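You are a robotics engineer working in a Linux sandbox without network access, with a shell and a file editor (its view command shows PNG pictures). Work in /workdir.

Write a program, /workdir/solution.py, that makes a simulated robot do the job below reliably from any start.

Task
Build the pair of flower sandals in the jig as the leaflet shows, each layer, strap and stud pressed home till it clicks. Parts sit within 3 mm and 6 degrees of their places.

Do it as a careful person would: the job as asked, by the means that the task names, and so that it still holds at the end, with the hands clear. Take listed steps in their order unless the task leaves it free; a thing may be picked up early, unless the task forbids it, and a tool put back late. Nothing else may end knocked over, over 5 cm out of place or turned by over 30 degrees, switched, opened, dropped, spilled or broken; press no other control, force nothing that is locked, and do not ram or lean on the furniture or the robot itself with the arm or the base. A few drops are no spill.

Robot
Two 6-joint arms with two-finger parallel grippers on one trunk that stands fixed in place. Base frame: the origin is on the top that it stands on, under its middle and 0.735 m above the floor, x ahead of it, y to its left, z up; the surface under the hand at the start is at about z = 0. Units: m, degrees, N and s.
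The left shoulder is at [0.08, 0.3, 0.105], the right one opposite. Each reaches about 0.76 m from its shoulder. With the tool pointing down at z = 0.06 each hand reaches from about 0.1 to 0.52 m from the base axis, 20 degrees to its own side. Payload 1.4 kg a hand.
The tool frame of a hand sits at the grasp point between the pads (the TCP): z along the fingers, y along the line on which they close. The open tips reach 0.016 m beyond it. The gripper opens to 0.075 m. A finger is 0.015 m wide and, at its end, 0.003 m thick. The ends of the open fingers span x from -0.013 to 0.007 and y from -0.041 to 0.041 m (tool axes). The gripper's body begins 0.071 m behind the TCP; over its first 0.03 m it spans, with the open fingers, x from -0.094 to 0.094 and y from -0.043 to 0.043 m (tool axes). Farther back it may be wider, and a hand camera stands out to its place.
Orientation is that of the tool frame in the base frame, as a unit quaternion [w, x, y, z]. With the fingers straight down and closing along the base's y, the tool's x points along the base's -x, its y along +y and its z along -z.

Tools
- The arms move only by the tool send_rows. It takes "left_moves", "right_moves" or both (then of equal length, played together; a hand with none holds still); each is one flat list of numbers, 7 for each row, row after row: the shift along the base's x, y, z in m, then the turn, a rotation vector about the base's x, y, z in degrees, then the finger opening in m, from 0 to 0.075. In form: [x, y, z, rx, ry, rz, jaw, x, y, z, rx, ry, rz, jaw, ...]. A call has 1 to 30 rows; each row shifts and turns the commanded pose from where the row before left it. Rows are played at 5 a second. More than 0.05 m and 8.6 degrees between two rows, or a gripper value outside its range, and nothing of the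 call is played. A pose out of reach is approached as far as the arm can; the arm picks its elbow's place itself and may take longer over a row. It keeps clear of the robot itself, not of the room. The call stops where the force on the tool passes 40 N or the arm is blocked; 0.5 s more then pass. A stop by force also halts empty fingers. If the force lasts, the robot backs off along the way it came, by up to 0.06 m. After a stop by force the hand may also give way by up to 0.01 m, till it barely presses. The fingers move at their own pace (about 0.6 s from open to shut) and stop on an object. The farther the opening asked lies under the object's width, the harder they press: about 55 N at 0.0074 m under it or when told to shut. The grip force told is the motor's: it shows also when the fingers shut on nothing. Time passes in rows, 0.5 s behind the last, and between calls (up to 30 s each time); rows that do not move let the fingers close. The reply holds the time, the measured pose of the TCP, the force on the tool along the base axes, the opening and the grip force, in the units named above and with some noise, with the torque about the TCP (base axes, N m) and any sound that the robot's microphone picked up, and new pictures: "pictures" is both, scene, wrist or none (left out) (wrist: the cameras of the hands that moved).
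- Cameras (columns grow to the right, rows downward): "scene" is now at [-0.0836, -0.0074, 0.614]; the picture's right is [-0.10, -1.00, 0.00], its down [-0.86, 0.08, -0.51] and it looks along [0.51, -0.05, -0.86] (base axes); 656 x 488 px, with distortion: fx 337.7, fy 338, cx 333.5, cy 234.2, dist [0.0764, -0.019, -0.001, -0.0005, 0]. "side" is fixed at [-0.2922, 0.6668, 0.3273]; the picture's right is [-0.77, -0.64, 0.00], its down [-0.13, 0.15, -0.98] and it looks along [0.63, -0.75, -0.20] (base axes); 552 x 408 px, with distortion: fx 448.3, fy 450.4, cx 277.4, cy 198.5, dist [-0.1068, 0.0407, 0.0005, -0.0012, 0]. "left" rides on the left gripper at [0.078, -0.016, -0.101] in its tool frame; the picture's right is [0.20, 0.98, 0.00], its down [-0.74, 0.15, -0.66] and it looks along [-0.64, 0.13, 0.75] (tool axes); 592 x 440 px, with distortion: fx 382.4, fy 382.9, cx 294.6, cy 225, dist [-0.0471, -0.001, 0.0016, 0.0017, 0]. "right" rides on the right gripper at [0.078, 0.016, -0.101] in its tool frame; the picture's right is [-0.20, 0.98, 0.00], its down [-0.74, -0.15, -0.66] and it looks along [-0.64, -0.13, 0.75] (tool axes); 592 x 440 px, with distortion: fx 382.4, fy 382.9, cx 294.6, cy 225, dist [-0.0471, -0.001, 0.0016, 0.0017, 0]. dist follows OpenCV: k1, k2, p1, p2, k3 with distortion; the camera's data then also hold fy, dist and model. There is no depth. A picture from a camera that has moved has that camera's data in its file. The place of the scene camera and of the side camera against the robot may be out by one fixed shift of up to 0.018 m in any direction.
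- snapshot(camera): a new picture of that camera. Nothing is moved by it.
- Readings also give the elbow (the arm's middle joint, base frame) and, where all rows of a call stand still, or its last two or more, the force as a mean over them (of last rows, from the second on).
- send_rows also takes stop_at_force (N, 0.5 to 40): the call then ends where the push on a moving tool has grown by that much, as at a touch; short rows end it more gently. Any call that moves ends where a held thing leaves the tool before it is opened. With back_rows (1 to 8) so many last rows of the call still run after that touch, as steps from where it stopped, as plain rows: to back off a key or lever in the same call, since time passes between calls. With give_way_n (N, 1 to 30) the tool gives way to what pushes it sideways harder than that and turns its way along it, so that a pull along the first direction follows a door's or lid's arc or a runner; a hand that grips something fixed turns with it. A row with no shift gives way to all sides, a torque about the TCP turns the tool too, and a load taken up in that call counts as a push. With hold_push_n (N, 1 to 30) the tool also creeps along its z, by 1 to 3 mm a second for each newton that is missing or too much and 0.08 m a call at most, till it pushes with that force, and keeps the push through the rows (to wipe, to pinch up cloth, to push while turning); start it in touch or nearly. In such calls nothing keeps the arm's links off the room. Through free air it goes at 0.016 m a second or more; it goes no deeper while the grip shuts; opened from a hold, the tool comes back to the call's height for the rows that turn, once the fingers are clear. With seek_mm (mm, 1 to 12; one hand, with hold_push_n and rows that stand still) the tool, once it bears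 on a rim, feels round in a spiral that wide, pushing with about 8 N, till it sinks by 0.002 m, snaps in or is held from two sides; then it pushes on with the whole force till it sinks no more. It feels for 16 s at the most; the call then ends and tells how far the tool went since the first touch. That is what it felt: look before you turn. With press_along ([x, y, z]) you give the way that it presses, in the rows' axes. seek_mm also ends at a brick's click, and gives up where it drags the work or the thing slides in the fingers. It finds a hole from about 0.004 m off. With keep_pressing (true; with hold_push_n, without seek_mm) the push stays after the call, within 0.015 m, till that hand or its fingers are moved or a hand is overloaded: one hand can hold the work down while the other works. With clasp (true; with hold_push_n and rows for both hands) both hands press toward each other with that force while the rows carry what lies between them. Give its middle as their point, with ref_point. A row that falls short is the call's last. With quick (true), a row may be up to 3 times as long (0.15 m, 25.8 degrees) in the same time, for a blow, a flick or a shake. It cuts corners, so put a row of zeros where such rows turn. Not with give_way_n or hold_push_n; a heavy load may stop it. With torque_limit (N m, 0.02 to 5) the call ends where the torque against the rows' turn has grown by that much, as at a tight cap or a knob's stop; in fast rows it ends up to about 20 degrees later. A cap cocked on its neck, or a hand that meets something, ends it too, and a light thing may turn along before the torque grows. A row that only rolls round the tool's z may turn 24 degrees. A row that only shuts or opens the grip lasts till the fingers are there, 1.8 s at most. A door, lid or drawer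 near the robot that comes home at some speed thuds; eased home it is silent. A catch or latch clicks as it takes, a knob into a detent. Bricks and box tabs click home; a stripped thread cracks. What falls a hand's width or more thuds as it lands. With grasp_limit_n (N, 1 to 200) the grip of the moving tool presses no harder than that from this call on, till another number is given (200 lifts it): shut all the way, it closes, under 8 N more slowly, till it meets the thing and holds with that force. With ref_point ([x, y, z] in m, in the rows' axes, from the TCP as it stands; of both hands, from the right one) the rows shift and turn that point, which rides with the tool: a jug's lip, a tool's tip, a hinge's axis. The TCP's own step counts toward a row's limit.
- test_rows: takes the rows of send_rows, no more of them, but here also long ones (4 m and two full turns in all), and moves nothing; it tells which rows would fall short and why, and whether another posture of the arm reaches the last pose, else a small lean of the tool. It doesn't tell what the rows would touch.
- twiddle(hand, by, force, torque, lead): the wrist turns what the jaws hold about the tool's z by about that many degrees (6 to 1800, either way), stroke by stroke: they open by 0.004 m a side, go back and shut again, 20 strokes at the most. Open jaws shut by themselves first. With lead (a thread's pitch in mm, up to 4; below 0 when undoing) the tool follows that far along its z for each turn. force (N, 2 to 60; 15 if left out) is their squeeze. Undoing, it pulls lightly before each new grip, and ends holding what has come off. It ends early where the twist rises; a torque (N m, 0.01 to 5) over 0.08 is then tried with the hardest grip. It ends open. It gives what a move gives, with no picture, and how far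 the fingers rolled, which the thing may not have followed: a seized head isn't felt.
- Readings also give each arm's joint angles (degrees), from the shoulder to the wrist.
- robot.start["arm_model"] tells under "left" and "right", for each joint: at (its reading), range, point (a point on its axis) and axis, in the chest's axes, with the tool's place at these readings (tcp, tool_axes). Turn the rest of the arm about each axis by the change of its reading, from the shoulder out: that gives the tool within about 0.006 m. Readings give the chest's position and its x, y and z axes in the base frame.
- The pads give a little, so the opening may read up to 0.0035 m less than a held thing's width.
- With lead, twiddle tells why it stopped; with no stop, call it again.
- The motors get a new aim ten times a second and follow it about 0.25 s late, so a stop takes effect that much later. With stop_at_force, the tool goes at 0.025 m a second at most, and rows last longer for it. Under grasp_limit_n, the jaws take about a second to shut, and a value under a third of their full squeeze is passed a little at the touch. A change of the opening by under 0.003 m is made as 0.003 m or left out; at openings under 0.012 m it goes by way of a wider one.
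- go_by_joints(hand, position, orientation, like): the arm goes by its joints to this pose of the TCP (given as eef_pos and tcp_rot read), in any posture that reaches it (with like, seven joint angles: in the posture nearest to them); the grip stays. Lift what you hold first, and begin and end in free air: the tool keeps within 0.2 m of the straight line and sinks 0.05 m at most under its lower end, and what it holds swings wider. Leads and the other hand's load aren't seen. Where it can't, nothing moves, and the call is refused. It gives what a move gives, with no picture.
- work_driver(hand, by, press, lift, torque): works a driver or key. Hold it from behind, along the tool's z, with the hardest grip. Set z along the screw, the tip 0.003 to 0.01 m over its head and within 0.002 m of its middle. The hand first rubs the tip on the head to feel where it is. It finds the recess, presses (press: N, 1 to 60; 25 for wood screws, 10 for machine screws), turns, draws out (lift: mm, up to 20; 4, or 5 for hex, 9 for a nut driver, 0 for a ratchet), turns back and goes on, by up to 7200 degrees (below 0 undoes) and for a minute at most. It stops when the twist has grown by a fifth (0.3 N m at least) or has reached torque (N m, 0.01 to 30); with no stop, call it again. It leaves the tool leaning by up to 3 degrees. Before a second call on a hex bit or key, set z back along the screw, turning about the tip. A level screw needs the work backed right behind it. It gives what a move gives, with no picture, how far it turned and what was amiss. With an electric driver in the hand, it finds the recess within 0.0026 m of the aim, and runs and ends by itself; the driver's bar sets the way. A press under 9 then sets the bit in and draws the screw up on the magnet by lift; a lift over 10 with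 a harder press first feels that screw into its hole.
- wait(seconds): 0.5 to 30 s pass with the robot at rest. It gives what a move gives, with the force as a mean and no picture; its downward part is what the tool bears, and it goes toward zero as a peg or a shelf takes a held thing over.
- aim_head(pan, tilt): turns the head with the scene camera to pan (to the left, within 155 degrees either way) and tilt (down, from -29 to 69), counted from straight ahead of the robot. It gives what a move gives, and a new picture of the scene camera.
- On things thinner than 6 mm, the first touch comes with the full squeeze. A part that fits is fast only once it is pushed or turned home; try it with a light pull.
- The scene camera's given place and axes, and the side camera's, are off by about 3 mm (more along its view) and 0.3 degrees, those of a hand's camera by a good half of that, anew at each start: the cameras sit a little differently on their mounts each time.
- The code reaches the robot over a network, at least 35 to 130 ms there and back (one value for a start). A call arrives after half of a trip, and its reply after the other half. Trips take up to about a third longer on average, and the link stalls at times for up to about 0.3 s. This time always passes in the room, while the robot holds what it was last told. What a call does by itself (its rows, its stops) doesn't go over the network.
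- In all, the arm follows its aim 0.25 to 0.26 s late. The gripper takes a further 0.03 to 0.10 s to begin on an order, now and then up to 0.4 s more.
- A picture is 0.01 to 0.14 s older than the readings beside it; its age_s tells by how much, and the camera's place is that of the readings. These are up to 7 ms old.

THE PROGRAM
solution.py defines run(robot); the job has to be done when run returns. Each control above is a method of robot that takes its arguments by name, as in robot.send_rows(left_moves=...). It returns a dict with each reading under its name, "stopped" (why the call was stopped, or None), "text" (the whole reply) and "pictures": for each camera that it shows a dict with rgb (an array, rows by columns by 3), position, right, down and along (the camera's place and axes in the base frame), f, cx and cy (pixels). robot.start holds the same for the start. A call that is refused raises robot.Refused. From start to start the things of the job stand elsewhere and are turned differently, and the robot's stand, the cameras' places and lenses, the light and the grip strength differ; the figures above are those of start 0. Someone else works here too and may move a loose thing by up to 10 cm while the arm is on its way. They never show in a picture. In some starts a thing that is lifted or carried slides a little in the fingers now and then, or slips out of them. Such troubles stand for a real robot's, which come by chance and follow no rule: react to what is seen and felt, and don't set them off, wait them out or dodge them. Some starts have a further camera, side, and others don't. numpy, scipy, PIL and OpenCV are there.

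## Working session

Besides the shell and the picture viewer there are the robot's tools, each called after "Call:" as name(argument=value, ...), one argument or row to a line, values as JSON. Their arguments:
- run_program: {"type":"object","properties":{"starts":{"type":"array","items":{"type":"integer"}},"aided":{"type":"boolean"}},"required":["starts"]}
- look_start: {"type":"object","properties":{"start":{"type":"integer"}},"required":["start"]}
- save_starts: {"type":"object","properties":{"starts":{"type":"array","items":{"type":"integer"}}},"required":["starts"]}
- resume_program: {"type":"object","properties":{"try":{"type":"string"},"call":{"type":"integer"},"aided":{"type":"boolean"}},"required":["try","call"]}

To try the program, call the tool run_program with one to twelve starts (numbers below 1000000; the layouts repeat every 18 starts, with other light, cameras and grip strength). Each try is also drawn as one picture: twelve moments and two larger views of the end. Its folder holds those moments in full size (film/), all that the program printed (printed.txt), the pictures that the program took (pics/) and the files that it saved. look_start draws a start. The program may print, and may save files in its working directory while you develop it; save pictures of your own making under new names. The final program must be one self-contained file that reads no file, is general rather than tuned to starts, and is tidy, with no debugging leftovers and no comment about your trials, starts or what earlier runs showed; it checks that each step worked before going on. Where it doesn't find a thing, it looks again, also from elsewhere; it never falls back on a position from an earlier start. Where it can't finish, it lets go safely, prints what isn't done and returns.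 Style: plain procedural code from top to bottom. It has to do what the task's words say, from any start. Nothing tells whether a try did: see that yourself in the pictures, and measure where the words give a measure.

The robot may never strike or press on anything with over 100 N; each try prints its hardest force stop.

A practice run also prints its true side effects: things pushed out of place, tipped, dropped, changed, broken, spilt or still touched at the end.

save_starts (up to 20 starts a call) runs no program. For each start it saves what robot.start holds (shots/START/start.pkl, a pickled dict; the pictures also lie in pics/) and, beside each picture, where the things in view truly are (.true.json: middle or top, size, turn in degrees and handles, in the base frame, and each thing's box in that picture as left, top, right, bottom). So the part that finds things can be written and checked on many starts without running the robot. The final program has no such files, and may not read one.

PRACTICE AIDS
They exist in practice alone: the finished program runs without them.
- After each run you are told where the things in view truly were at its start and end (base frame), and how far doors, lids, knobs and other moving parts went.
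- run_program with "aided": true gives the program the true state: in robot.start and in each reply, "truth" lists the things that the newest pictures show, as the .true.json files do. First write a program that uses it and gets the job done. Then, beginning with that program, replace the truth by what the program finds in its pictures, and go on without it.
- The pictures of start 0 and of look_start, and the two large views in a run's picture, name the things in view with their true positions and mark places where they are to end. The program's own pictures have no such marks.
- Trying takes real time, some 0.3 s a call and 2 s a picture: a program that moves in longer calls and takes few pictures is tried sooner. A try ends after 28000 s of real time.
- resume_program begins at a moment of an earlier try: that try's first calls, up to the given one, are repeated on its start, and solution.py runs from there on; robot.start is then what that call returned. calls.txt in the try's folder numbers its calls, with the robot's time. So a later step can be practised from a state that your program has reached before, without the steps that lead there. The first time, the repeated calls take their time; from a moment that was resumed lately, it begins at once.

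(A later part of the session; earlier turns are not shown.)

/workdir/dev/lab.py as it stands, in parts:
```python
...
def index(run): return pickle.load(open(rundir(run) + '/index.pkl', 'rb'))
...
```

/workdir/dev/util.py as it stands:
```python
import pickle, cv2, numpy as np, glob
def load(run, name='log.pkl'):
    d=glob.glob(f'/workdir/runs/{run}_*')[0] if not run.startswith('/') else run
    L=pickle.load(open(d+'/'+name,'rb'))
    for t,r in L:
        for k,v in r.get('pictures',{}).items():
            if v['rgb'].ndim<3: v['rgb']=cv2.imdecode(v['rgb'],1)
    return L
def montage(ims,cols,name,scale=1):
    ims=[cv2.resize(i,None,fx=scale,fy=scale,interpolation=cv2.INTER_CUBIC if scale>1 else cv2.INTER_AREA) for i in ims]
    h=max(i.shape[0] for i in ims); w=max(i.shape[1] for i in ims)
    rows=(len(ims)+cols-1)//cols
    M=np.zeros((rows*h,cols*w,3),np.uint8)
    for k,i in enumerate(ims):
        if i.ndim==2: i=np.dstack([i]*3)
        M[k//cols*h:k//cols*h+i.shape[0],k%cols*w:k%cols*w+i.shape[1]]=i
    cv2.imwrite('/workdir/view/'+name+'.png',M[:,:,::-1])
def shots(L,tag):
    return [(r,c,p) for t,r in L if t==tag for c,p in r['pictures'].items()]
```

```bash
cd /workdir/dev && cat src/e_plan.py; cat tail.py; cat lab.py; cat mkresume.py
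```

```text
# ---------------------------------------------------------------- planning grasps and regrasps

def grasp(site, tilt, width, price, use, lean=0.):
    """Fingertips at a site's origin, closing along its y. A tilt below 0 lowers the camera.

    A lean lowers one finger; the part turns square to the fingers as they shut. 'seat' grasps can seat
    the part, 'move' grasps turn it over or round, and 'rescue' grasps get it out of awkward places.
    """
    approach, grip = (site @ turn('y', tilt) @ turn('x', angle) @ DOWN @ shift(*-TIP) for angle in (lean, 0))
    return approach, grip, width, price + abs(lean) / 8, use


def sole_grasps(kind, side):
    for (x, y, wider), tilt, yaw in product(((-15, 3, 0), (-40, 0.9, 1), (29, 0.3, 15)), (0, -15, -30, 14, 28), (0, 180)):
        z = (3 if kind == 'midsole' else 1.5) + 5.4 * abs(np.sin(np.radians(tilt)))
        yield grasp(shift(x, y * side, z) @ turn('z', yaw), tilt, KINDS[kind]['width'] + wider,
                    abs(tilt) / 25 + 1.5 * (wider > 0), 'seat')
        yield grasp(shift(x, y * side, z + 2.5) @ turn('z', yaw), tilt, KINDS[kind]['width'] + wider, 4, 'rescue')


def overturned_grasps(kind, side):
    """For a sole that lies upside down. The steep ones at its heel let the wrist swing it over."""
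    sites = [(x, y, yaw, tilt) for x, y in ((-15, 3), (-40, 0.9)) for yaw in (0, 180) for tilt in (0, -25, 22)]
    sites += [(-40, 0.9, 0, tilt) for tilt in (-42, -50)] + [(-40, 0.9, 180, tilt) for tilt in (32, 39)]
    for (x, y, yaw, tilt), lifted in product(sites, (0, 2.5)):
        z = (3 if kind == 'midsole' else 1.5) + 5.4 * abs(np.sin(np.radians(tilt))) + lifted
        yield grasp(overturned(kind) @ shift(x, -y * side, z) @ turn('z', yaw), tilt, KINDS[kind]['width'] + (x < -15),
                    lifted + abs(tilt - 10) / 40, 'move')


def strap_grasps(kind, side):
    """Across both feet or, while it lies on its edge, by its wall."""
    (outer, inner, width, _), span = STRAPS[kind], KINDS[kind]['width']
    lying, points = resting(kind, side)[0], shape(kind, side)['skin']
    for end in turn('z', np.array([0, 180])):
        for x, z, tilt, price in ((0, 3.5, 0, 0), (0, 4, -12, 1), (0, 4, 12, 1), (3, 1, 41, 0), (-3, 1, -54, 0.3),
                                  (1, 1.5, 68, 0.2), (-1, 1.5, -68, 0.2), (0, 2, 90, 0), (0, 2, -90, 0)):
            yield grasp(end @ shift(x, 0, z), tilt, span, price, 'seat' if abs(tilt) < 20 else 'move')
        for tilt in (52, 112, 130, -112, -130):
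            yield grasp(end @ shift(2 * np.sign(tilt), 0, 2), tilt, span, 0.5, 'rescue')
    a, b = np.add(outer, inner) / 2
    for angle in np.radians((25, 50, 130, 155) if kind == 'toe strap' else (15, 165)):
        y, z = a * np.cos(angle), b * np.sin(angle)
        wall = (shift(width / 2 - 9 + STAGGER * side * (2 * angle / np.pi - 1), y, z)
                @ turn('x', np.degrees(np.arctan2(z / b ** 2, y / a ** 2))) @ turn('y', 90))
        for yaw, tilt, lean in product((0, 180), (0, -20, -38), (0, 12, -12, 24, -24)):
            found = [grasp(end @ wall @ turn('z', yaw), tilt, 4, 1.5 - tilt / 40, 'rescue', lean)
                     for end in turn('z', np.array([0, 180]))]
            if carry(lying @ found[0][0] @ inv(found[0][1]), points)[:, 2].min() > -2.5:
                yield from found


def small_grasps(kind):
    z, yaws = {'cushion': (7.3, range(0, 360, 15)), 'flower': (1.2, range(18, 360, 36)),
               'stud': (2, range(0, 360, 15))}[kind]
    for tilt, yaw, lean in product((0, -15, -30, -42, -49, 15, 30), yaws, (0,) if kind == 'flower' else (0, 10, -10)):
        lifted = z + (5.4 * abs(np.sin(np.radians(tilt))) + abs(lean) / 5 if kind != 'cushion' else 0)
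        usual = tilt in (0, -15) and not lean and (kind == 'flower' or yaw % 30 == 0)
        yield grasp(shift(z=lifted) @ turn('z', yaw), tilt, KINDS[kind]['width'], abs(tilt) / 12 + abs(lean) / 8,
                    'seat' if usual else 'rescue', lean)
    if kind in ROUND:
        for yaw, tilt in ((0, -52), (0, -62), (0, -74), (0, -95), (0, -125), (0, -145),
                          (180, 38), (180, 50), (180, 62), (180, 95), (180, 125), (180, 140)):
            yield grasp(shift(z=6.3) @ turn('z', yaw) @ turn('y', tilt) @ shift(z=-3), 0, KINDS[kind]['width'], 1, 'move')
    if kind == 'cushion':
        for height, yaw, tilt in product((-2, 4), (90, -90), (0, -20, -40, 20)):
            site = shift(z=6.5) @ turn('y', -90) @ shift(z=height) @ turn('z', yaw)
            yield grasp(site, tilt, KINDS[kind]['top'], 2, 'rescue')


@lru_cache(None)
def grasps(kind, side, upside_down):
    found = sole_grasps(kind, side) if kind in SOLES else strap_grasps(kind, side) if kind in STRAPS else small_grasps(kind)
    return tuple(map(np.array, zip(*found, *overturned_grasps(kind, side) if upside_down and kind in SOLES else ())))


def parent(part):
    carrier = KINDS[part['kind']]['on']
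    return next(thing for thing in [S['jig']] + S['parts']
                if thing['kind'] == carrier and (carrier == 'jig' or thing['side'] == part['side']))


def seat_pose(part):
    (x, y, z), below = KINDS[part['kind']]['seat'], parent(part)
    return (below['pose'] if below['home'] else seat_pose(below)) @ shift(x, y * part['side'], z)


def nearness(poses, others):
    """For each pose, about how many of the others lie close to it."""
    return sum(np.exp(-(((poses - one) * (1.3, 1.3, 1.3, 1 / 70)) ** 2).sum((1, 2))) for one in others)


def effort(hand, poses, opening, maps, slack=0.):
    """A price for having the tool at each of the poses and just back from it; infinite where it can't be.

    It rises near joint limits, in tight places, where the camera's sight is barred, and after mishaps there.
    """
    if poses.size > 16 * 12000:
        return np.concatenate([effort(hand, half, opening, maps, slack) for half in np.array_split(poses, 2)])
    flat, opening = poses.reshape(-1, 4, 4), np.broadcast_to(opening, poses.shape[:-2]).ravel()
    (q, margin), (q_back, margin_back) = joints_for(hand, flat), joints_for(hand, backed(flat, BACK))
    margin = np.minimum(margin, margin_back + 2)
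    price = np.full(len(flat), np.inf)
    ok = np.flatnonzero(margin > 4 - 2 * slack)
    for at, least in ((q, 0.5 - slack), (q_back, 6 - 2 * slack)):
        if len(ok):
            ok = ok[room(hand, at[ok], opening[ok], maps, close=True) > least]
    if len(ok):
        crowded = above(maps['wide'], carry(flat[ok], np.concatenate(gripper_points(hand, opening[ok]), -2))) < -1
        sight = np.linspace(TIP, S['mount'][hand][:3, 3], 16)[2:]
        blind = above(maps['tips'], carry(flat[ok], sight)) < 0
        price[ok] = np.maximum(22 - margin[ok], 0) / 14 + 0.5 * crowded + 3 * blind + 2 * nearness(flat[ok], S['mishaps'])
        price[ok] += np.where(nearness(flat[ok], S['barred'][hand]) > 1.1, np.inf, 0)
    return price.reshape(poses.shape[:-2])


def releases(part):
    """Ways to put a part down, as the pose to let go of it in and the one that it comes to rest in."""
    if part['kind'] in STRAPS:
        lying, standing = resting(part['kind'], part['side'])
        return ([(shift(z=0.8) @ rest, rest) for rest in (lying, lying @ turn('z', 180))]
                + [(shift(z=1.6) @ standing @ turn('y', lean), standing) for lean in (-4, 4)])
    ways = [(shift(z=0.8), np.eye(4))]
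    if part['kind'] in SOLES and part['pose'][2, 2] < 0:
        toe = SOLE_OUTLINE[:, 0].max()
        ways += [(shift(toe, 0, 1.5) @ turn('y', lean) @ shift(-toe), np.eye(4)) for lean in (54, 62, 70)]
        ways.append((grounded(part, turn('x', 180), 0.8), grounded(part, turn('x', 180))))
    if part['kind'] in ROUND and part['pose'][2, 2] < 0.7:
        ways += [(grounded(part, turn('y', tilt), 2), np.eye(4)) for tilt in (14, 26)]
        ways.append((grounded(part, turn('y', 95), 1), grounded(part, turn('y', 95))))
    return ways


def free_spots(part, maps):
    """Random places on the table for the part: the poses to let go of it in, and those it comes to rest in."""
    rng, ways = np.random.default_rng(len(S['mishaps'])), np.array(releases(part))
    count = 400 * len(ways)
    place = shift(rng.uniform(S['base'][0, 3] + 130, 200, 12 * count), rng.uniform(-400, 360, 12 * count))
    poses = (place @ turn('z', rng.uniform(0, 360, len(place))))[:, None] @ rng.choice(ways, len(place))
    points = carry(poses[:, 1], shape(part['kind'], part['side'])['skin'][::13])
    points += 6 * unit(points - points.mean(1, keepdims=True))
    return poses[height_at(maps['tight'], points).max(1) == 0][:count].swapaxes(0, 1)


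def plan(part, spare=15, cramped=False):
    """The cheapest way from where the part is to its seat, with regrasps on the table if need be.

    The fingers open by the spare beyond the part's width; if cramped, the first grasp keeps less clear
    of things. Gives that grasp and the price of going on from each place where it could end, or None.
    """
    approaches, grips, widths, prices, uses = grasps(part['kind'], part['side'], part['pose'][2, 2] < 0)
    maps = chart(part)
    first_maps = dict(maps, tight=maps['tips']) if cramped else maps
    openings, turns = np.minimum(widths + spare, 75), KINDS[part['kind']]['turns']
    seats = seat_pose(part) @ turn('z', np.arange(turns) * 360 / turns)
    release, rest = free_spots(part, maps)
    release, rest = np.concatenate([seats, release]), np.concatenate([seats, rest])
    ways, first, put, take = [], [], [], []
    for hand in S['hands']:
        here = effort(hand, part['pose'] @ approaches, openings, first_maps) + prices
        chosen = np.union1d(np.flatnonzero(uses != 'rescue'), [i for i in np.argsort(here)[:6] if here[i] < np.inf])
        chosen = chosen.astype(int)
        ways += [(hand, i) for i in chosen]
        first.append(here[chosen])
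        put.append(effort(hand, release[:, None] @ grips[chosen], openings[chosen], maps))
        put[-1][:turns, uses[chosen] != 'seat'] = np.inf
        take.append(effort(hand, rest[turns:, None] @ approaches[chosen], openings[chosen], maps) + prices[chosen])
    first, put, take = np.hstack(first), np.hstack(put), np.hstack(take)
    to_go = np.r_[np.zeros(turns), np.full(len(release) - turns, np.inf)]
    for _ in range(5):
        onward = (put + to_go[:, None]).min(0)
        to_go[turns:] = 4 + (take + onward).min(1)
    if (first + onward).min() == np.inf:
        return None
    hand, i = ways[np.argmin(first + onward)]
    return dict(part=part, hand=hand, approach=approaches[i], grip=grips[i], width=widths[i],
                opening=round(openings[i]), seating=uses[i] == 'seat', release=release, rest=rest, to_go=to_go,
                maps=dict(first_maps, arm=cv2.erode(maps['arm'], np.ones((5, 5)))), troubles=0)


def next_move(part):
    """A plan for the part or, where it can't be had, one that takes a neighbour out of its way, or None."""
    way = plan(part) or plan(part, 8)
    neighbours = [thing for thing in known() if thing is not part and not thing['home']]
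    for thing in sorted(neighbours, key=lambda one: apart(skin(one)[::5], skin(part)[::5])):
        if not way and apart(skin(thing)[::5], skin(part)[::5]) < 60:
            way = plan(thing) or plan(thing, 8)
            if way:
                near = norm(way['rest'][:, :2, 3] - part['pose'][:2, 3], axis=1) < 150
                way.update(seating=False, to_go=way['to_go'] + 20 * near)
    return way or plan(part, 12, cramped=True) or plan(part, 7, cramped=True)


def plan_shove(part):
    """The best straight push of the shut fingertips that takes a part into the open: hand, first pose, shift."""
    maps, with_it, points, rng = chart(part), chart(), skin(part), S['rng']
    middle, lowest = points.mean(0) * (1, 1, 0), points[:, 2].min()
    best = (np.inf, None, None, None)
    for heading, length in product(range(0, 360, 15), (25, 55, 90, 130)):
        frame = shift(*middle) @ turn('z', heading)
        steps = np.linspace(0, length, 12)[:, None] * frame[:3, 0]
        way = points[::5] + steps[:, None]
        snags = (way[..., 2] + 2 < height_at(maps['tips'], way)).mean(1)
        if snags.max() > snags[0] + 0.04 or way[-1, :, 0].min() < S['base'][0, 3] + 60:
            continue
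        ahead, aside, _ = carry(inv(frame), points).T
        sides, tilts = rng.uniform(0.8 * aside.min(), 0.8 * aside.max(), 60), rng.uniform(-40, 25, 60)
        rear = np.where(np.abs(aside - sides[:, None]) < 6, ahead, 0).min(1)
        starts = (frame @ shift(rear - rng.uniform(8, 18, 60), sides, lowest + 1.5 + np.abs(tilts) / 11)
                  @ turn('z', rng.uniform(0, 360, 60)) @ turn('y', tilts) @ DOWN @ shift(*-TIP))
        crowded = (height_at(maps['wide'], way[-1]) > lowest + 1).mean()
        for hand in S['hands']:
            price = effort(hand, starts, 0, with_it) + np.abs(sides) / np.ptp(aside) * 10 + length / 50 + 30 * crowded
            for i in [i for i in np.argsort(price)[:5] if price[i] < best[0]]:
                total = price[i] + effort(hand, shift(*steps.T) @ starts[i], 0, maps).max()
                best = min(best, (total, hand, starts[i], steps[-1]), key=lambda one: one[0])
    if best[0] == np.inf:
        raise mislaid(part, 'can be neither grasped nor pushed clear')
    return best[1:]




# ================= development only
import pickle, time, traceback, os
np.set_printoptions(precision=1, suppress=True, linewidth=220)
REC = dict(n=0, depth=0, snaps=0, on=True, trace=None, replies=None, states=None, t0=time.time())
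OPT = dict()
#OPTS


def note(*words):
    line = f"{REC['n']:4d} {S['now']['clock'] if 'now' in S else 0:6.1f} " + '  ' * REC['depth'] + ' '.join(str(w) for w in words)
    if REC['trace']:
        REC['trace'].write(line + '\n'); REC['trace'].flush()
    else:
        print(line)


class Spy:
    def __init__(self, robot):
        self.r, self.start, self.Refused = robot, robot.start, robot.Refused

    def __getattr__(self, name):
        def call(**kw):
            reply = getattr(self.r, name)(**kw)
            REC['n'] += 1
            if REC['replies']:
                slim = dict(reply, pictures={c: {k: v for k, v in p.items() if k != 'rgb'} for c, p in reply.get('pictures', {}).items()})
                pickle.dump((REC['n'], name, kw, slim), REC['replies']); REC['replies'].flush()
            if reply.get('stopped') or reply.get('heard') or 'out of reach' in reply['text']:
                note('!!', reply.get('stopped'), reply.get('heard'), 'OOR' * ('out of reach' in reply['text']))
            return reply
        return call


def brief(x):
    if isinstance(x, dict):
        if 'name' in x: return x['name']
        if 'quality' in x: return f"q={x['quality']:.2f} n={x['seen']} {x['twist']}"
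        if 'grip' in x: return f"{x['part']['name']} {x['hand']} grip {untwist(x['grip'] @ DOWN)} seating {x['seating']}"
        if 'rgb' in x: return 'view'
        return 'dict'
    if isinstance(x, np.ndarray):
        return str(untwist(x)) if x.shape == (4, 4) else str(x) if x.size <= 6 else f'array{x.shape}'
    if isinstance(x, (list, tuple)): return f'[{len(x)}]'
    if isinstance(x, float): return f'{x:.2f}'
    return getattr(x, '__name__', str(x))


def snapshot(name, args):
    if REC['states']:
        state = {k: v for k, v in S.items() if k not in ('robot', 'bench', 'blank', 'came')}
        if state.get('held'): state['held'] = {k: v for k, v in state['held'].items() if k != 'maps'}
        args = tuple({k: v for k, v in a.items() if k != 'maps'} if isinstance(a, dict) and 'maps' in a else a for a in args)
        state['now'] = {k: v for k, v in S['now'].items() if k != 'pictures'}
        REC['index'].append((REC['n'], name, REC['states'].tell()))
        pickle.dump((state, args), REC['states']); REC['states'].flush()
        pickle.dump(REC['index'], open('index.pkl', 'wb'))


def traced(name, enter, keep, after=None):
    inner = globals()[name]

    def outer(*args, **kw):
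        if keep: snapshot(name, args)
        if enter: note(name, *[brief(a) for a in args])
        REC['depth'] += enter
        t = time.process_time()
        try:
            result = inner(*args, **kw)
        except Trouble as trouble:
            REC['depth'] -= enter
            if not hasattr(trouble, 'told'): note('TROUBLE', name, trouble)
            trouble.told = 1
            raise
        REC['depth'] -= enter
        t = time.process_time() - t
        if after: after(result, args, t)
        return result
    outer.__name__ = name
    globals()[name] = outer


def truth_of(part):
    at = (inv(S['base']) @ part['pose'])[:3, 3] if part['pose'] is not None else np.zeros(3)
    word = {'tread': 'tread', 'midsole': 'midsole', 'flower': 'strap flower'}.get(part['kind'], part['kind'])
    near = [t for t in S['now'].get('truth') or [] if word in t['name']]
    if near:
        t = min(near, key=lambda t: norm(np.array(t['centre'][:2]) * 1000 - at[:2]))
        return f"truth {np.array(t['centre']) * 1000} yaw {t['yaw']} tilt {t['tilt']} z {t['foot_top_z']} | mine {at}"
    return ''


def after_fit(result, args, t):
    if REC.get('fits', True): note('fit', args[1][0]['kind'], len(args[1]), brief(result))


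def hush(name):
    inner = globals()[name]

    def outer(*args, **kw):
        before, REC['fits'] = REC.get('fits', True), False
        try: return inner(*args, **kw)
        finally: REC['fits'] = before
    globals()[name] = outer


def after_go(result, args, t):
    note('go', offset(tool(args[0]), args[1]), 'z', round(args[1][2, 3], 1), 'F', np.array(S['now'][args[0] + '_ft_force']))


def after_push(result, args, t):
    note('push', args[1], tool(args[0])[:3, 3], 'F', np.array(S['now'][args[0] + '_ft_force']), 'w', round(gape(args[0]), 1))


def after_identify(result, args, t):
    note(f'identify {t:.1f}s')
    for part in S['parts']:
        if not part['home']: note('  ', part['name'], 'LOST' if part['lost'] else untwist(part['pose']))


hush('identify'); hush('learn_from_soles'); hush('make_out')
traced('all_round_fit', 0, 0, lambda r, a, t: note('guess', a[2], f"{r['rating']:.2f}", untwist(r['pose'])))
traced('make_out', 1, 1, lambda r, a, t: note('made out', 'LOST' if a[0]['lost'] else f"{untwist(a[0]['pose'])} tilt {np.degrees(np.arccos(a[0]['pose'][2, 2].clip(-1, 1))):.0f} level {a[0]['level']}", truth_of(a[0]), f'{t:.0f}s'))
traced('fit', 0, 0, after_fit)
traced('go', 0, 0, after_go)
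traced('plan_shove', 0, 0, lambda r, a, t: note('shove plan', r[0], untwist(r[1] @ shift(*TIP) @ DOWN), r[2], f'{t:.1f}s'))
traced('measure', 0, 0, lambda r, a, t: note('misfit', len(a[0]), f'{r[1]:.2f}'))
traced('push', 0, 0, after_push)
traced('identify', 0, 0, after_identify)
traced('set_fingers', 0, 0, lambda r, a, t: a[1] == 75 or note('fingers', a[1], '->', round(gape(a[0]), 1), S['now'][a[0] + '_finger_force']))
traced('travel', 0, 0, lambda r, a, t: note('travel', a[0], a[1], f'{t:.1f}s'))
traced('find_jig', 1, 1, lambda r, a, t: note('base', S['base'][:3, 3]))
traced('calibrate', 1, 1, lambda r, a, t: note('errors', S['errors'][a[0]]))
traced('learn_from_soles', 0, 0, lambda r, a, t: [note('errors', S['errors'][h], f'{t:.1f}s') for h in SIDES])
traced('plan', 0, 1, lambda r, a, t: note('plan', brief(r), f'{t:.1f}s'))
traced('locate', 0, 1, lambda r, a, t: note('located', brief(r), truth_of(a[1])))
traced('aim_at_seat', 0, 1, lambda r, a, t: note('aim', offset(tool(S['held']['hand']), r), 'slip', untwist(S['held']['grip'] @ S['held']['pose'])))
traced('inspect', 0, 1, lambda r, a, t: note('inspect', r, 'clicked', S['clicked'], truth_of(a[1])))
for _name in ('take_stock', 'survey', 'search', 'fit_part', 'pick', 'put_down', 'seat', 'insert', 'deliver', 'press_with_fingertips', 'back_off', 'stand_down', 'true_up', 'nudge', 'shove'):
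    traced(_name, 1, 1)
_run = run
_fit_part = fit_part


def fit_part(part):
    if [p is part for p in S['parts']].index(True) < OPT.get('parts', 99): _fit_part(part)


_command = command
_seat = seat
DROP = dict(rng=None, done=set(), travel=False)
_travel = travel


def travel(hand, goal):
    DROP['travel'] = True
    try: _travel(hand, goal)
    finally: DROP['travel'] = False


def seat(way_round):
    if OPT.get('askew') and S['held']['part']['name'] == 'right flower':
        _seat(way_round @ turn('z', 14))
    else:
        _seat(way_round)


def command(hand, rows, strict=True, **options):
    held = S['held']
    if OPT.get('drops') and held and DROP['travel'] and held['part']['name'] not in DROP['done'] and len(rows) > 2:
        rng = DROP['rng'] = DROP['rng'] or np.random.default_rng(int(1e6 * abs(S['base'][0, 3])) % 9999 + OPT.get('seed', 0))
        DROP['done'].add(held['part']['name'])
        if rng.random() < OPT['drops'].get(held['part']['kind'], 0):
            k = rng.integers(1, len(rows) - 1)
            note('DROP', held['part']['name'], k, len(rows))
            flat = np.c_[rows[:, :3] / 1000, rows[:, 3:], np.where(np.arange(len(rows)) < k, 0, held['opening']) / 1000][:k + 2]
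            S['now'].update(S['robot'].send_rows(**{hand + '_moves': flat[-30:].ravel().tolist()}))
            S['opening'][hand] = held['opening']
            held['part'].update(lost=True, fallen=True, pose=tool(hand) @ held['pose'])
            S['held'] = None
            raise Trouble('drop ' + held['part']['name'])
    return _command(hand, rows, strict, **options)


def run(robot):
    REC.update(trace=open('trace.txt', 'w'), replies=open('replies.pkl', 'wb'), states=open('states.pkl', 'wb'), index=[], t0=time.time())
    pickle.dump(robot.start, open('start.pkl', 'wb'))
    try:
        if OPT.get('resume'):
            resume(Spy(robot))
        else:
            _run(Spy(robot))
    except Exception:
        note(traceback.format_exc()); print(traceback.format_exc()[-1500:])
    note('mem', __import__('resource').getrusage(0).ru_maxrss >> 10, 'cpu', time.process_time(), 'wall', time.time() - REC['t0'])


def resume(robot):
    import base64, zlib
    state, start = pickle.loads(zlib.decompress(base64.b64decode(BLOB)))
    S.update(state, robot=robot, now=dict(start), came={h: [PARKED] for h in SIDES})
    S['blank'] = {h: hand_view(h, start['pictures'][h]) for h in SIDES}
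    S['now'] = {**state['now'], **robot.start}
    S['bench'] = bench_heights()
    exec(OPT.get('do', ''), globals())
    for part in S['parts']:
        if not part['home']: persist(fit_part, part)
    if all(p['home'] for p in S['parts']):
        for side in SIDES.values(): persist(true_up, side)
    persist(stand_down)
"""Offline tools: import the dev build, restore states, replay calls, draw overlays."""
import sys, pickle, glob, json, importlib.util, cv2, numpy as np
src = open('/workdir/dev/sol.py').read() + open('/workdir/dev/tail.py').read()
open('/tmp/soldev.py', 'w').write(src)
exec(compile(src, '/tmp/soldev.py', 'exec'), globals())
from util import montage, load

def rundir(run): return sorted(glob.glob(f'/workdir/runs/{int(run):03d}_*'))[0]
def replies(run):
    out = {}
    with open(rundir(run) + '/replies.pkl', 'rb') as f:
        while True:
            try: n, name, kw, r = pickle.load(f)
            except Exception: break
            out[n] = (name, kw, r)
    return out
def picture(run, n, cam, meta):
    return dict(meta, rgb=cv2.imread(picture_files(run)[n, cam])[:, :, ::-1].copy())
@lru_cache(None)
def picture_files(run):
    out, R = {}, replies(run)
    for cam in ('left', 'right', 'scene', 'side'):
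        files = sorted(glob.glob(rundir(run) + f'/pics/*_{cam}.png'), key=lambda f: int(os.path.basename(f).split('_')[0]))
        files = [f for f in files if not os.path.basename(f).startswith('000')]
        out.update({(n, cam): f for n, f in zip([n for n in R if cam in R[n][2]['pictures']], files)})
    return out
class Replay:
    class Refused(Exception): pass
    def __init__(self, run, n=0):
        self.run, self.R = run, replies(run); REC['n'] = n
        self.start = pickle.load(open(rundir(run) + '/start.pkl', 'rb'))
    def reply(self, n):
        r = self.R[n][2]
        return dict(r, pictures={c: picture(self.run, n, c, p) for c, p in r['pictures'].items()})
    def __getattr__(self, name):
        def call(**kw):
            REC['n'] += 1
            if self.R[REC['n']][0] != name or kw.get('pictures') != self.R[REC['n']][1].get('pictures'): raise EOFError(f"replay diverges at {REC['n']}")
            return self.reply(REC['n'])
        return call
def index(run): return pickle.load(open(rundir(run) + '/index.pkl', 'rb'))
def restore(run, n, name=None):
    """State at the last entry of the named function at or before call n."""
    k = [e for e in index(run) if e[0] <= n and name in (None, e[1])][-1]
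    with open(rundir(run) + '/states.pkl', 'rb') as f:
        f.seek(k[2]); state, args = pickle.load(f)
    robot = Replay(run, k[0])
    S.clear(); S.update(came={h: [PARKED] for h in SIDES}, barred={h: [] for h in SIDES}); S.update(state, robot=robot)
    now = S['now']; S['now'] = dict(robot.start)
    S['blank'] = {h: hand_view(h, robot.start['pictures'][h]) for h in SIDES} if all(h in robot.start['pictures'] for h in SIDES) else None
    S['now'] = now; S['bench'] = bench_heights()
    return args
def view_at(run, n):
    r = S['robot'].reply(n); S['now'].update(r); (h, p), = r['pictures'].items()
    return hand_view(h, p)
def overlay(view, things, others=(), scale=2, box=None, colour=(0, 255, 0), im=None):
    if im is None: im = cv2.resize(view['rgb'].clip(0, 255).astype(np.uint8), None, fx=scale, fy=scale, interpolation=cv2.INTER_CUBIC)
    pts = visible_edges(view, things, others, 2)[0]
    for u, v in (pixels(view, pts) + 0.5) * scale - 0.5: cv2.circle(im, (int(round(u)), int(round(v))), 1, colour, -1) if scale > 2 else im.__setitem__((int(round(min(v, im.shape[0]-1))), int(round(min(u, im.shape[1]-1)))), colour)
    if box: im = im[box[1] * scale:box[3] * scale, box[0] * scale:box[2] * scale]
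    return im
class Still:
    class Refused(Exception): pass
    def __init__(self, start): self.start = start
    def snapshot(self, camera): return dict(self.start)
    def aim_head(self, **kw): raise EOFError
def shot(n): return pickle.load(open(f'/workdir/shots/{n}/start.pkl', 'rb'))
def rundir(run):
    if isinstance(run,str) and '_' in run: return '/workdir/runs/'+run.replace('_','_start').zfill(9+len(run.split('_')[1]))
    return sorted(glob.glob(f'/workdir/runs/{int(run):03d}_*'))[0]
def all_truth(run):
    T={}
    for t in pickle.load(open(rundir(run)+'/start.pkl','rb')).get('truth',[]): T[t['name'],tuple(t['centre'])]=t
    for n,(name,kw,r) in replies(run).items():
        for t in r.get('truth') or []: T[t['name'],tuple(t['centre'])]=t
    return list(T.values())
def survey_views(run):
    restore(run,10**6,'survey'); S['hands']=[h for h in SIDES if S['lessons'][h]]
    R=S['robot'].R; views=[view_at(run,n) for n in R if R[n][1].get('pictures')=='wrist']
    return [v for v in views if v['hand'] in S['hands']]
def crop(v,things,s=4,w=60,h=50,others=()):
    u=pixels(v,skin(things[0])).mean(0).astype(int); x0,y0=int(np.clip(u[0]-w,0,592-2*w)),int(np.clip(u[1]-h,0,440-2*h))
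    return overlay(v,things,others,scale=s,box=(x0,y0,x0+2*w,y0+2*h))
def truths(run,n,word):
    return [(np.round(np.array(t['centre'])*1000).astype(int).tolist(),t['yaw'],t['tilt']) for t in Replay(run).R[n][2].get('truth') or [] if word in t['name']]
def show(run,n,s=4,w=60,h=50):
    """Overlay of what the function that took picture n made of it."""
    names=[e for e in index(run) if e[0]==n-1 and e[1] in('locate','inspect','aim_at_seat')]
    if not names:
        restore(run,n,'deliver'); v=view_at(run,n); sense_grip(v); return crop(v,[held_thing(v,S['held']['pose'])],s,w,h)
    name=names[-1][1]; a=restore(run,n-1,name); v=view_at(run,n)
    if name=='aim_at_seat':
        sense_grip(v); th=held_thing(v,S['held']['pose']); im=crop(v,[th],s,w,h); return im
    part=a[1]
    if name=='locate': f=sighting(v,part,5)
    else:
        anchor(v,[part],False); f=fit([v],[part],origin(part['pose']),spread((1.5,1.5,1.5,1.5,1.5,3)),landmarks())
    return crop(v,[dict(part,pose=f['motion']@part['pose'])],s,w,h,[t for t in known() if t is not part])
"""mkresume.py run n func 'opts' : dev build that goes on from a saved state."""
import sys, os, base64, zlib
opts = sys.argv[4]
os.system(f'./build.sh "resume=1, {opts}"')
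from lab import *
run, n, func = sys.argv[1:4]
k = [e for e in index(run) if e[0] <= int(n) and e[1] == func][-1]
with open(rundir(run) + '/states.pkl', 'rb') as f:
    f.seek(k[2]); state, args = pickle.load(f)
start = pickle.load(open(rundir(run) + '/start.pkl', 'rb'))
start['pictures'] = {h: dict(start['pictures'][h], rgb=0 * start['pictures'][h]['rgb']) for h in SIDES}
open('../solution.py', 'a').write(f"\nBLOB = {base64.b64encode(zlib.compress(pickle.dumps((state, start))))!r}\n")
print('resume at call', k[0])
```

```bash
cd /workdir/dev && cat src/f_do.py
```

```text
# ---------------------------------------------------------------- handling parts

def borne_out(views, thing, found):
    """Whether a fit is good enough, by its edges alone or together with the colour."""
    return found['quality'] > 0.75 or (found['quality'] > 0.45 and colour_share(views, thing) > 0.25)


def locate(hand, part, sway):
    """Where a loose part seems to be to this hand. Raises Trouble if it is no longer there."""
    view = look(hand)
    found = sighting(view, part, sway)
    seeming = found['motion'] @ part['pose']
    if not borne_out([view], dict(part, pose=seeming), found):
        raise mislaid(part, 'is not where it was')
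    part['pose'] = slid(part['pose'], seeming) if part['level'] else seeming
    return seeming


def held_thing(view, pose):
    """The held part at a pose in the tool's frame, as a view's gripper has it. Squeezed foam may spring back."""
    held = S['held']
    gripper = view['pose'] @ inv(S['mount'][held['hand']])
    squeeze = held['squeeze'] if gape(held['hand']) / held['width'] < held['squeeze'] + 0.2 else 1
    return dict(held['part'], pose=gripper @ np.diag([1, squeeze, 1, 1]) @ pose)


def sense_squeeze(view):
    """Measure how much narrower a soft part is in the grip."""
    held, ratings = S['held'], {}
    pivot, usual = view['pose'] @ inv(S['mount'][held['hand']]) @ shift(*TIP), held['squeeze']
    for change in np.arange(-0.06, 0.08, 0.012):
        held['squeeze'] = usual + change
        found = fit([view], [held_thing(view, held['pose'])], pivot, spread((1.5, 0.6, 0.6, 1, 1, 2)))
        ratings[usual + change] = found['quality'] - 30 * change ** 2 - 0.03 * abs(found['twist'][2])
    held['squeeze'] = max(ratings, key=ratings.get)


def sense_grip(view):
    """Measure how the part sits between the fingers, looking farther if it has slid."""
    held = S['held']
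    gripper = view['pose'] @ inv(S['mount'][held['hand']])
    thing, pivot = held_thing(view, held['expected']), gripper @ shift(*TIP)
    # A stud is too small to show its depth or its lean.
    telling = (1, 0.5, 0.05, 0.1, 0.05, 0.1) if thing['kind'] == 'stud' else 1
    sigmas = np.multiply((1.5, 0.6, 1, 1.2, 2.5, 2), telling)
    found = fit([view], [thing], pivot, spread(sigmas))
    if found['quality'] < 0.75 or norm(found['twist'] / sigmas) > 3.5:
        wide = fit([view], [thing], pivot, spread(np.multiply((5, 1, 4, 3, 9, 4), telling)), count=2500)
        if wide['quality'] > found['quality'] + 0.05:
            held['expected'] = inv(gripper) @ wide['motion'] @ gripper @ held['expected']
            found = dict(wide, motion=np.eye(4))
    held['pose'] = inv(gripper) @ found['motion'] @ gripper @ held['expected']
    return found['quality']


def take_hold(way):
    """Home in on a part and shut the fingers on it. Gives the tool's pose that was aimed at."""
    part, hand, grip = way['part'], way['hand'], way['approach']
    seeming = part['pose']
    set_fingers(hand, way['opening'])
    travel(hand, joints_for(hand, backed(seeming @ grip, BACK))[0])
    for gap, sway in ((BACK, 5), (14, 2)):
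        go(hand, backed(seeming @ grip, gap), 4)
        seeming = locate(hand, part, sway)
        if not np.isfinite(effort(hand, part['pose'] @ grip, way['opening'], way['maps'], 1.5)):
            raise Trouble(f"the {part['name']} needs another grasp")
    go(hand, backed(seeming @ grip, 3), 1.5, 2)
    go(hand, seeming @ grip, 0.8)
    set_fingers(hand, 0, grasp_limit_n=40)
    width, wanted = gape(hand), way['width']
    least = wanted * {'midsole': 0.5, 'tread': 0.8}.get(part['kind'], 1) - 4
    if not max(least, 1.5) < width < wanted + 4.5:
        raise Trouble(f"the fingers missed the {part['name']}")
    S['held'] = dict(way, gripped=width, pose=inv(way['grip']), expected=inv(way['grip']),
                     squeeze=SQUEEZED.get(part['kind'], 1))
    return seeming @ way['grip']


def pick(way):
    take_hold(way)
    go(way['hand'], shift(z=32) @ tool(way['hand']), tries=1)
    view = look(way['hand'])
    if way['part']['kind'] in SQUEEZED:
        sense_squeeze(view)
    sense_grip(view)


def let_go(way):
    S['held'] = None
    set_fingers(way['hand'], way['opening'])
    go(way['hand'], backed(tool(way['hand']), BACK), 6, strict=False)


def put_down(release, rest):
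    held = S['held']
    hand = held['hand']
    travel(hand, joints_for(hand, shift(z=30) @ release @ inv(held['pose']))[0])
    for gap, tolerance in ((8, 3), (0, 1)):
        sense_grip(look(hand))
        goal = shift(z=gap) @ release @ inv(held['pose'])
        go(hand, goal, tolerance, strict=False, stop_at_force=14)
        short = offset(goal, tool(hand))[2]
        if short > (3.2 if held['part']['kind'] in STRAPS and not gap else 4.5) and held['troubles'] < 2:
            raise Trouble(f"something is in the way of the {held['part']['name']}")
    held['part'].update(pose=rest, level=True, lost=held['part']['fallen'])
    let_go(held)


def shove(part):
    """Push a part that cannot be grasped into the open."""
    hand, start, step = plan_shove(part)
    beside = inv(part['pose']) @ start
    set_fingers(hand, 0, grasp_limit_n=40)
    travel(hand, joints_for(hand, backed(start, BACK))[0])
    go(hand, backed(start, BACK), 3)
    start = locate(hand, part, 5) @ beside
    go(hand, backed(start, 8), 1.5)
    go(hand, start, 1)
    way, count = offset(links(joints(hand))[-1], links(joints_for(hand, shift(*step) @ start)[0])[-1]), int(norm(step) / 5)
    command(hand, np.tile(way / count, (count, 1)), strict=False, stop_at_force=20)
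    part.update(pose=shift(*offset(start, tool(hand))[:3]) @ part['pose'], lost=True, fallen=True)
    go(hand, shift(*-4 * unit(step)) @ backed(tool(hand), BACK), 6, 2)


def sandal(side):
    return [part for part in S['parts'] if part['home'] and part['side'] == side]


def follow_sandal(view, side, others):
    """A sandal has some play between the jig's pins: keep track of it."""
    parts = sandal(side)
    if parts:
        found = fit([view], parts, origin(parts[0]['pose']), spread((0.5, 0.5, 0.2, 0.1, 0.1, 0.4)), [S['jig'], *others])
        if found['quality'] > 0.55 and found['seen'] > 40:
            motion = slid(parts[0]['pose'], found['motion'] @ parts[0]['pose']) @ inv(parts[0]['pose'])
            for part in parts:
                part['pose'] = motion @ part['pose']


def aim_at_seat(way_round, pressing=False):
    """Look at the held part and its seat. Gives the tool's pose, as the arm reckons it, that seats the part."""
    held = S['held']
    hand, part = held['hand'], held['part']
    view = look(hand)
    if sense_grip(view) < 0.35:
        raise Trouble(f"the {part['name']} sits askew in the fingers")
    load = [held_thing(view, held['pose'])]
    if not anchor(view, load, teach=not pressing) and not pressing:
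        raise Trouble('the jig cannot be made out')
    follow_sandal(view, part['side'], load)
    drift = tool(hand) @ S['mount'][hand] @ inv(view['pose'])
    return drift @ seat_pose(part) @ way_round @ inv(held['pose'])


def push(hand, force, **options):
    command(hand, STILL.repeat(6, 0), strict=False, hold_push_n=force, press_along=[0, 0, -1], **options)


def engaged(goal):
    """Whether the held part has sunk well into its seat; the goal is the tool's pose when it is home."""
    held = S['held']
    return S['clicked'] or tool(held['hand'])[2, 3] - goal[2, 3] < 0.45 * KINDS[held['part']['kind']]['entry']


def insert(way_round):
    """Line the held part up over its seat, lower it in and press it home."""
    hand, part = S['held']['hand'], S['held']['part']
    entry, click = KINDS[part['kind']]['entry'], KINDS[part['kind']]['click']
    goal = seat_pose(part) @ way_round @ inv(S['held']['pose'])
    travel(hand, joints_for(hand, shift(z=entry + 24) @ goal)[0])
    go(hand, shift(z=entry + 14) @ goal, 3)
    for attempt in range(5):
        for _ in range(4):
            goal = aim_at_seat(way_round)
            if norm(offset(tool(hand), shift(z=entry + 3) @ goal) * (1, 1, 0.3, 0.3, 0.3, 0.5)) < 1:
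                break
            go(hand, shift(z=entry + 3) @ goal, 0.7)
        for gap in entry + np.array([1.5, 0.3, -1, -2.5]):
            go(hand, shift(z=gap) @ goal, tries=1)
        push(hand, 5)
        if not engaged(goal) and (attempt or part['kind'] == 'midsole'):
            push(hand, 8, seek_mm=2.5)
        if engaged(goal):
            for force in (10, 16, 22, 27) if click else () if part['kind'] == 'flower' else (12,):
                if not S['clicked']:
                    push(hand, force)
            if S['clicked'] or not click or engaged(aim_at_seat(way_round, pressing=True)):
                return
        go(hand, shift(z=entry + 4) @ goal, 1.5)
    go(hand, shift(z=entry + 25) @ goal)
    S['held']['seating'] = False
    raise Trouble(f"the {part['name']} does not go in")


def press_with_fingertips(hand, part):
    """Press on the top of a part that has not clicked in the grip."""
    touch = part['pose'] @ shift(z=KINDS[part['kind']]['top'])
    pose = tool(hand)
    pose[:3, 3] = touch[:3, 3] - pose[:3, :3] @ TIP
    go(hand, shift(z=12) @ pose)
    set_fingers(hand, 0)
    view = look(hand)
    if anchor(view, [part]):
        pose = tool(hand) @ S['mount'][hand] @ inv(view['pose']) @ pose
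    go(hand, shift(z=2) @ pose, 0.8)
    for force in (5, 12, 18, 24, 29):
        if not S['clicked']:
            push(hand, force)
    go(hand, shift(z=25) @ pose, 3, strict=False)


def measure(views, part):
    """How a part seems to sit on its seat, and its misfit: 1 at the most that will do, infinite if it isn't there."""
    found = fit(views, [part], origin(part['pose']), spread((1.5, 1.5, 1.5, 1.5, 1.5, 3)), landmarks(), 400 * len(views))
    seeming = found['motion'] @ part['pose']
    x, y, z, roll, pitch, yaw = offset(part['pose'], seeming)
    misfit = max(np.hypot(x, y) / 2.7, z / 2, np.hypot(roll, pitch) / (1.8 if part['kind'] in SOLES else 5), abs(yaw) / 4.5)
    return seeming, misfit if borne_out(views, dict(part, pose=seeming), found) else np.inf


def inspect(hand, part):
    """Measure a part that has been let go on its seat, from more sides if in doubt. Tells whether it sits there."""
    view = look(hand)
    anchor(view, [part])
    follow_sandal(view, part['side'], [part])
    seeming, misfit = measure([view], part)
    if misfit > 0.7 and not S['clicked']:
        seeming, misfit = measure([view] + views_round(part['pose'][:3, 3], 200, [part]), part)
    if misfit < 1:
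        part.update(pose=slid(part['pose'], seeming), level=True)
    elif not S['clicked']:
        part.update(pose=seeming, level=False, fallen=True, lost=misfit > 3 or part['kind'] == 'stud')
    return misfit < 1


def seat(way_round):
    held, S['clicked'] = S['held'], False
    hand, part, kind = held['hand'], held['part'], KINDS[held['part']['kind']]
    try:
        insert(way_round)
    except Trouble:
        if not S['clicked']:
            raise
    part.update(pose=seat_pose(part) @ way_round, lost=False)
    let_go(held)
    over_it, sits = joints(hand), inspect(hand, part)
    if sits and kind['click'] and not S['clicked']:
        travel(hand, over_it)
        press_with_fingertips(hand, part)
    part['home'] = S['clicked'] if kind['click'] else sits
    if not part['home']:
        if sits and part['kind'] in STRAPS:
            # A strap looks the same from both ends, but clicks only one way round.
            part['pose'] = part['pose'] @ turn('z', 180)
        raise Trouble(f"the {part['name']} " + ('does not click' if sits else 'does not sit right'))


def deliver():
    """Take the held part to its seat or, if this grip won't do for that, to the best spot for a regrasp."""
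    held = S['held']
    part, turns = held['part'], KINDS[held['part']['kind']]['turns']
    poses = held['release'] @ inv(held['pose'])
    price = effort(held['hand'], poses, held['opening'], chart(part), 1.5) + np.minimum(held['to_go'], 50)
    price += 0.001 * norm(poses[:, :3, 3] - tool(held['hand'])[:3, 3], axis=1)
    if not held['seating']:
        price[:turns] = np.inf
    best = np.argmin(price)
    if not np.isfinite(price[best]):
        put_down(shift(z=1) @ part['pose'], part['pose'])
    elif best < turns:
        seat(turn('z', best * 360 / turns))
    else:
        put_down(held['release'][best], held['rest'][best])


def back_off():
    """After trouble: open an empty hand, and lift it clear."""
    hand = S['working']
    try:
        if not S['held']:
            set_fingers(hand, max(S['opening'][hand], min(75, round(gape(hand)) + 14)))
        if room(hand, joints(hand), gape(hand), chart()) < 25:
            go(hand, backed(tool(hand), 25), 6, 2, strict=False)
    except Trouble as trouble:
        print(trouble)


def persist(step, *arguments):
    """Take a step, and after trouble take it again."""
    for _ in range(8):
        try:
            return step(*arguments)
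        except Trouble as trouble:
            print(trouble)
            S['mishaps'].append(tool(S['working']))
            back_off()
            if S['held']:
                S['held']['troubles'] += 1
                S['held']['seating'] &= S['held']['troubles'] < 2
    raise Trouble('giving up')


def fit_part(part):
    for _ in range(7):
        if not S['held']:
            if part['lost']:
                search(part)
            way = next_move(part)
            if not way:
                shove(part)
                continue
            pick(way)
        deliver()
        if part['home']:
            return
    raise Trouble(f"the {part['name']} gets no nearer to its seat")


def nudge(part, motion):
    """Move a part that is home by a small motion."""
    way = plan(part) or plan(part, 8)
    if not way:
        raise Trouble(f"the {part['name']} cannot be reached")
    go(way['hand'], motion @ take_hold(way), 0.6, 4)
    let_go(way)


def true_up(side):
    """Measure a finished sandal. Centre it between the pins and turn its flower back, if the work has moved them."""
    parts = {part['kind']: part for part in sandal(side)}
    for _ in range(5):
        if S['held']:
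            let_go(S['held'])
        for part in parts.values():
            part.update(pose=seat_pose(part), lost=False)
        pivot, places = parts['footbed']['pose'], np.array([part['pose'][:3, 3] for part in parts.values()])
        views = views_round(pivot[:3, 3], 230, known()[1:])
        whole = fit(views, sandal(side), pivot, spread((2, 2, 0.5, 0.3, 0.3, 2)), [S['jig'], *sandal(-side)], 1000)
        motion = slid(pivot, whole['motion'] @ pivot) @ inv(pivot)
        for part in parts.values():
            part['pose'] = motion @ part['pose']
        flower, axis = parts['flower'], origin(parts['flower']['pose'])
        others = [thing for thing in known() if thing is not flower]
        petals = fit(views, [flower], axis, spread((0.8, 0.8, 0.5, 0.5, 0.5, 18)), others, 1000)
        flower['pose'] = flower['pose'] @ turn('z', petals['twist'][5])
        yaw = (untwist(flower['pose'])[5] + 36) % 72 - 36
        if whole['quality'] > 0.4 and norm(carry(motion, places) - places, axis=1).max() > 1.7:
            nudge(parts['footbed'], inv(motion))
        elif petals['quality'] > 0.5 and abs(yaw) > 4:
            nudge(flower, axis @ turn('z', -yaw) @ inv(axis))
        else:
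            return


# ---------------------------------------------------------------- the job

def set_up(robot):
    S.update(robot=robot, now=dict(robot.start), rng=np.random.default_rng(0), base=shift(-300, 160),
             errors={hand: ERROR_MEAN.copy() for hand in SIDES}, lessons={hand: [] for hand in SIDES},
             opening={hand: 75 for hand in SIDES}, came={hand: [PARKED] for hand in SIDES},
             barred={hand: [] for hand in SIDES}, jig=dict(kind='jig', side=1, pose=np.eye(4), home=True),
             stands=[], mishaps=[], held=None, clicked=False, working='left', surveyed=False)
    S['error covariance'] = {hand: spread(ERROR_SPREAD) for hand in SIDES}
    S['parts'] = [dict(kind=kind, side=side, name=f'{name} {kind}', pose=None, lost=True, fallen=False,
                       home=False, level=True, misses=0)
                  for kind in KINDS for name, side in SIDES.items()]
    S['mount'] = {hand: find_mount(hand, [robot.start['pictures'][hand]]) for hand in SIDES}
    S['blank'] = {hand: hand_view(hand, robot.start['pictures'][hand]) for hand in SIDES}


def raise_arms():
    for hand in SIDES:
        poses = links(np.linspace(joints(hand), PARKED, 24))[-1]
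        command(hand, np.vstack([offset(a, b) for a, b in zip(poses, poses[1:])] + [STILL]))


def take_stock():
    """Calibrate both arms at the jig and find the parts."""
    views = {hand: calibrate(hand) for hand in SIDES}
    S['hands'] = [hand for hand in SIDES if len(views[hand]) > 3]
    if not S['hands']:
        raise Trouble('the hand cameras cannot make out the jig')
    views = [view for hand in S['hands'] for view in views[hand]] + survey(table_points())
    S['surveyed'] = True
    for view in views:
        refresh(view)
    identify(views, SOLES)
    learn_from_soles(views)
    identify(views, KINDS)
    if any(part['lost'] for part in S['parts']):
        views = survey(table_points())
        identify(views, KINDS)
        for part in S['parts']:
            if part['lost']:
                follow_leads(part, views)


def stand_down():
    """Put down what is still held, and take the hands away."""
    if S['held'] and S['held']['troubles'] < 12:
        S['held']['seating'] = False
        deliver()
    if S['held']:
        for _ in range(3):
            push(S['working'], 3)
        let_go(S['held'])
    travel(S['working'], PARKED)


def run(robot):
    set_up(robot)
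    try:
        raise_arms()
        find_jig()
        S['bench'] = bench_heights()
        persist(take_stock)
        for part in S['parts']:
            persist(fit_part, part)
        for side in SIDES.values():
            persist(true_up, side)
    except Trouble as trouble:
        print(trouble)
    try:
        if 'bench' in S:
            persist(stand_down)
    except Trouble as trouble:
        print(trouble)
    undone = [part['name'] for part in S['parts'] if not part['home']]
    print('Not done: ' + ', '.join(undone) if undone else 'Both sandals are built.')
```

```bash
cd /workdir/dev && cat tr.sh && bash tr.sh 27_44 325 380 "fit\|go " | head -70; python - <<'E'
from lab import *
print([(e[0],e[1]) for e in index('27_44') if 325<e[0]<380])
E
```

```text
#!/bin/bash
# tr.sh run_start from to [grep -v pattern]
d=/workdir/runs/$(printf %03d ${1%_*})_start${1#*_}
awk -v a=$2 -v b=$3 '$1>=a && $1<=b' $d/trace.txt | grep -v "${4:-XXX}" | sed -E 's/^ *([0-9]+) +[0-9.]+ +/\1 /; s/ +/ /g; s/\[ /[/g; s/ \]/]/g; s/-0\.([] ])/0\1/g; s/\.([] ])/\1/g' | cut -c1-150
327 fingers 0 -> 56.2 36.5
329 deliver
329 put_down [-105.6 -185.1 0.8 0 0 -52.1] [-105.6 -185.1 0 0 0 -52.1]
330 !! stopped in row 21 (right hand): the held thing left the tool; the commanded pose is now the measured one thud 
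330 TROUBLE travel the right footbed slipped out of the fingers
330 back_off
331 fingers 43 -> 42.7 0.1
331 search right footbed
331 make_out right footbed [-42.1 -159.5 25]
332 travel right [0 -25 62 70 0 0] 0.1s
333 travel left [-49.3 17.7 95.4 31.5 39.3 -72.4] 0.1s
336 travel left [-75.8 33.2 57.9 62.4 -11.2 -78.2] 0.1s
338 travel left [-62.2 28.7 56.6 70.4 6 102.2] 0.1s
339 guess 0.3 0.10 [-116.9 -106.6 7.8 -0.1 -0.1 -84.1]
339 guess 8 0.08 [-116.8 -107.1 14.2 -9.6 7.9 -79.6]
339 made out LOST truth [412 -240 4] yaw -60.0 tilt 180 z [0.0, 0.007] | mine [255.4 -199.5 125.1] 7s
339 survey array(30, 3)
340 travel left [0 -25 62 70 0 0] 0.1s
341 travel right [20.9 -25.4 111.3 79.4 -8.3 105.7] 0.1s
343 identify 3.0s
343 right footbed [108.4 -197.7 0 0 0 -58.9]
343 left toe strap [-5.7 146.1 11.8 -61.8 -77.6 -69.9]
343 right toe strap [72.5 -278.5 11.8 -65.1 -70.1 -55.1]
343 left instep strap [264.2 241.6 10.8 15.6 -89.5 -0.9]
343 right instep strap [186.3 -245.6 10.8 48.5 -84.2 62.1]
343 left flower [175.2 -63.4 0.1 0.1 0 51.6]
343 right flower [198.3 -8.4 0 0 0 26.1]
343 left stud [144.7 54.9 0 0 0 -0.1]
343 right stud [206.2 43.2 0 0 0 0.5]
343 plan right footbed right grip [-13.5 -3 17 0 0 0] seating True 1.4s
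343 pick right footbed right grip [-13.5 -3 17 0 0 0] seating True
344 fingers 67 -> 66.7 0.1
345 travel right [4.9 22.4 94.4 62.9 -1.7 65.1] 0.1s
347 TROUBLE locate the right footbed is not where it was
347 back_off
348 search right footbed
348 make_out right footbed [108.4 -197.7 0]
349 travel right [44 4.4 113.5 61.9 38 -17.5] 0.1s
351 travel right [-5.6 15.2 86.4 78.7 -16.5 -105] 0.1s
354 travel right [6.3 16.8 79.4 79.7 -7 107.6] 0.1s
355 guess 0.3 0.45 [107 -199.3 -0.3 -0.1 0.1 -60.1]
355 guess 0.3 0.45 [106.8 -199.5 0 -0.1 -0.2 -60.3]
355 guess 0.3 0.22 [124.7 -240.1 -1.7 0.2 0.5 106.5]
355 guess 8 0.45 [107.5 -198.9 -1.3 0.8 0.9 -59.3]
355 guess 8 0.40 [103 -201.7 1.5 -0.5 -1.9 -65.4]
355 guess 8 0.25 [125.4 -243.9 -0.3 5 -0.5 107.8]
355 made out LOST truth [412 -240 4] yaw -60.0 tilt 180 z [0.0, 0.007] | mine [405.9 -237.7 0] 10s
355 survey array(32, 3)
356 travel right [15.4 -20.8 119.8 52.3 -9.4 89.8] 0.1s
357 identify 1.9s
357 right footbed [107.5 -198 0 0 0 -59.1]
357 left toe strap [-5.7 146.1 11.8 -61.8 -77.6 -69.9]
357 right toe strap [72.5 -278.5 11.8 -65.1 -70.1 -55.1]
357 left instep strap [264.2 241.6 10.8 15.6 -89.5 -0.9]
357 right instep strap [186.3 -245.6 10.8 48.5 -84.2 62.1]
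357 left flower [175.2 -63.4 0.1 0.1 0 51.6]
357 right flower [198.3 -8.4 0 0 0 26.1]
357 left stud [144.7 54.9 0 0 0 -0.1]
357 right stud [206.2 43.2 0 0 0 0.5]
357 plan right footbed right grip [-13.5 -3 17 0 0 0] seating True 1.0s
357 pick right footbed right grip [-13.5 -3 17 0 0 0] seating True
358 fingers 67 -> 66.7 0.1
359 travel right [4.9 22.2 94.7 62.8 -1.7 65.3] 0.1s
361 TROUBLE locate the right footbed is not where it was
361 back_off
362 search right footbed
362 make_out right footbed [107.5 -198 0]
363 travel right [18.9 -14 121.4 47.8 8 90.3] 0.1s
365 travel right [-2.5 12.4 87 78.5 -11.9 -101.7] 0.1s
367 travel right [-22.9 -6.4 115.1 65.1 -38.2 0.6] 0.0s
[(329, 'deliver'), (329, 'put_down'), (330, 'back_off'), (331, 'fit_part'), (331, 'search'), (331, 'make_out'), (339, 'survey'), (343, 'plan'), (343, 'pick'), (346, 'locate'), (347, 'back_off'), (348, 'fit_part'), (348, 'search'), (348, 'make_out'), (355, 'survey'), (357, 'plan'), (357, 'pick'), (360, 'locate'), (361, 'back_off'), (362, 'fit_part'), (362, 'search'), (362, 'make_out'), (368, 'survey'), (377, 'plan'), (377, 'pick')]
```

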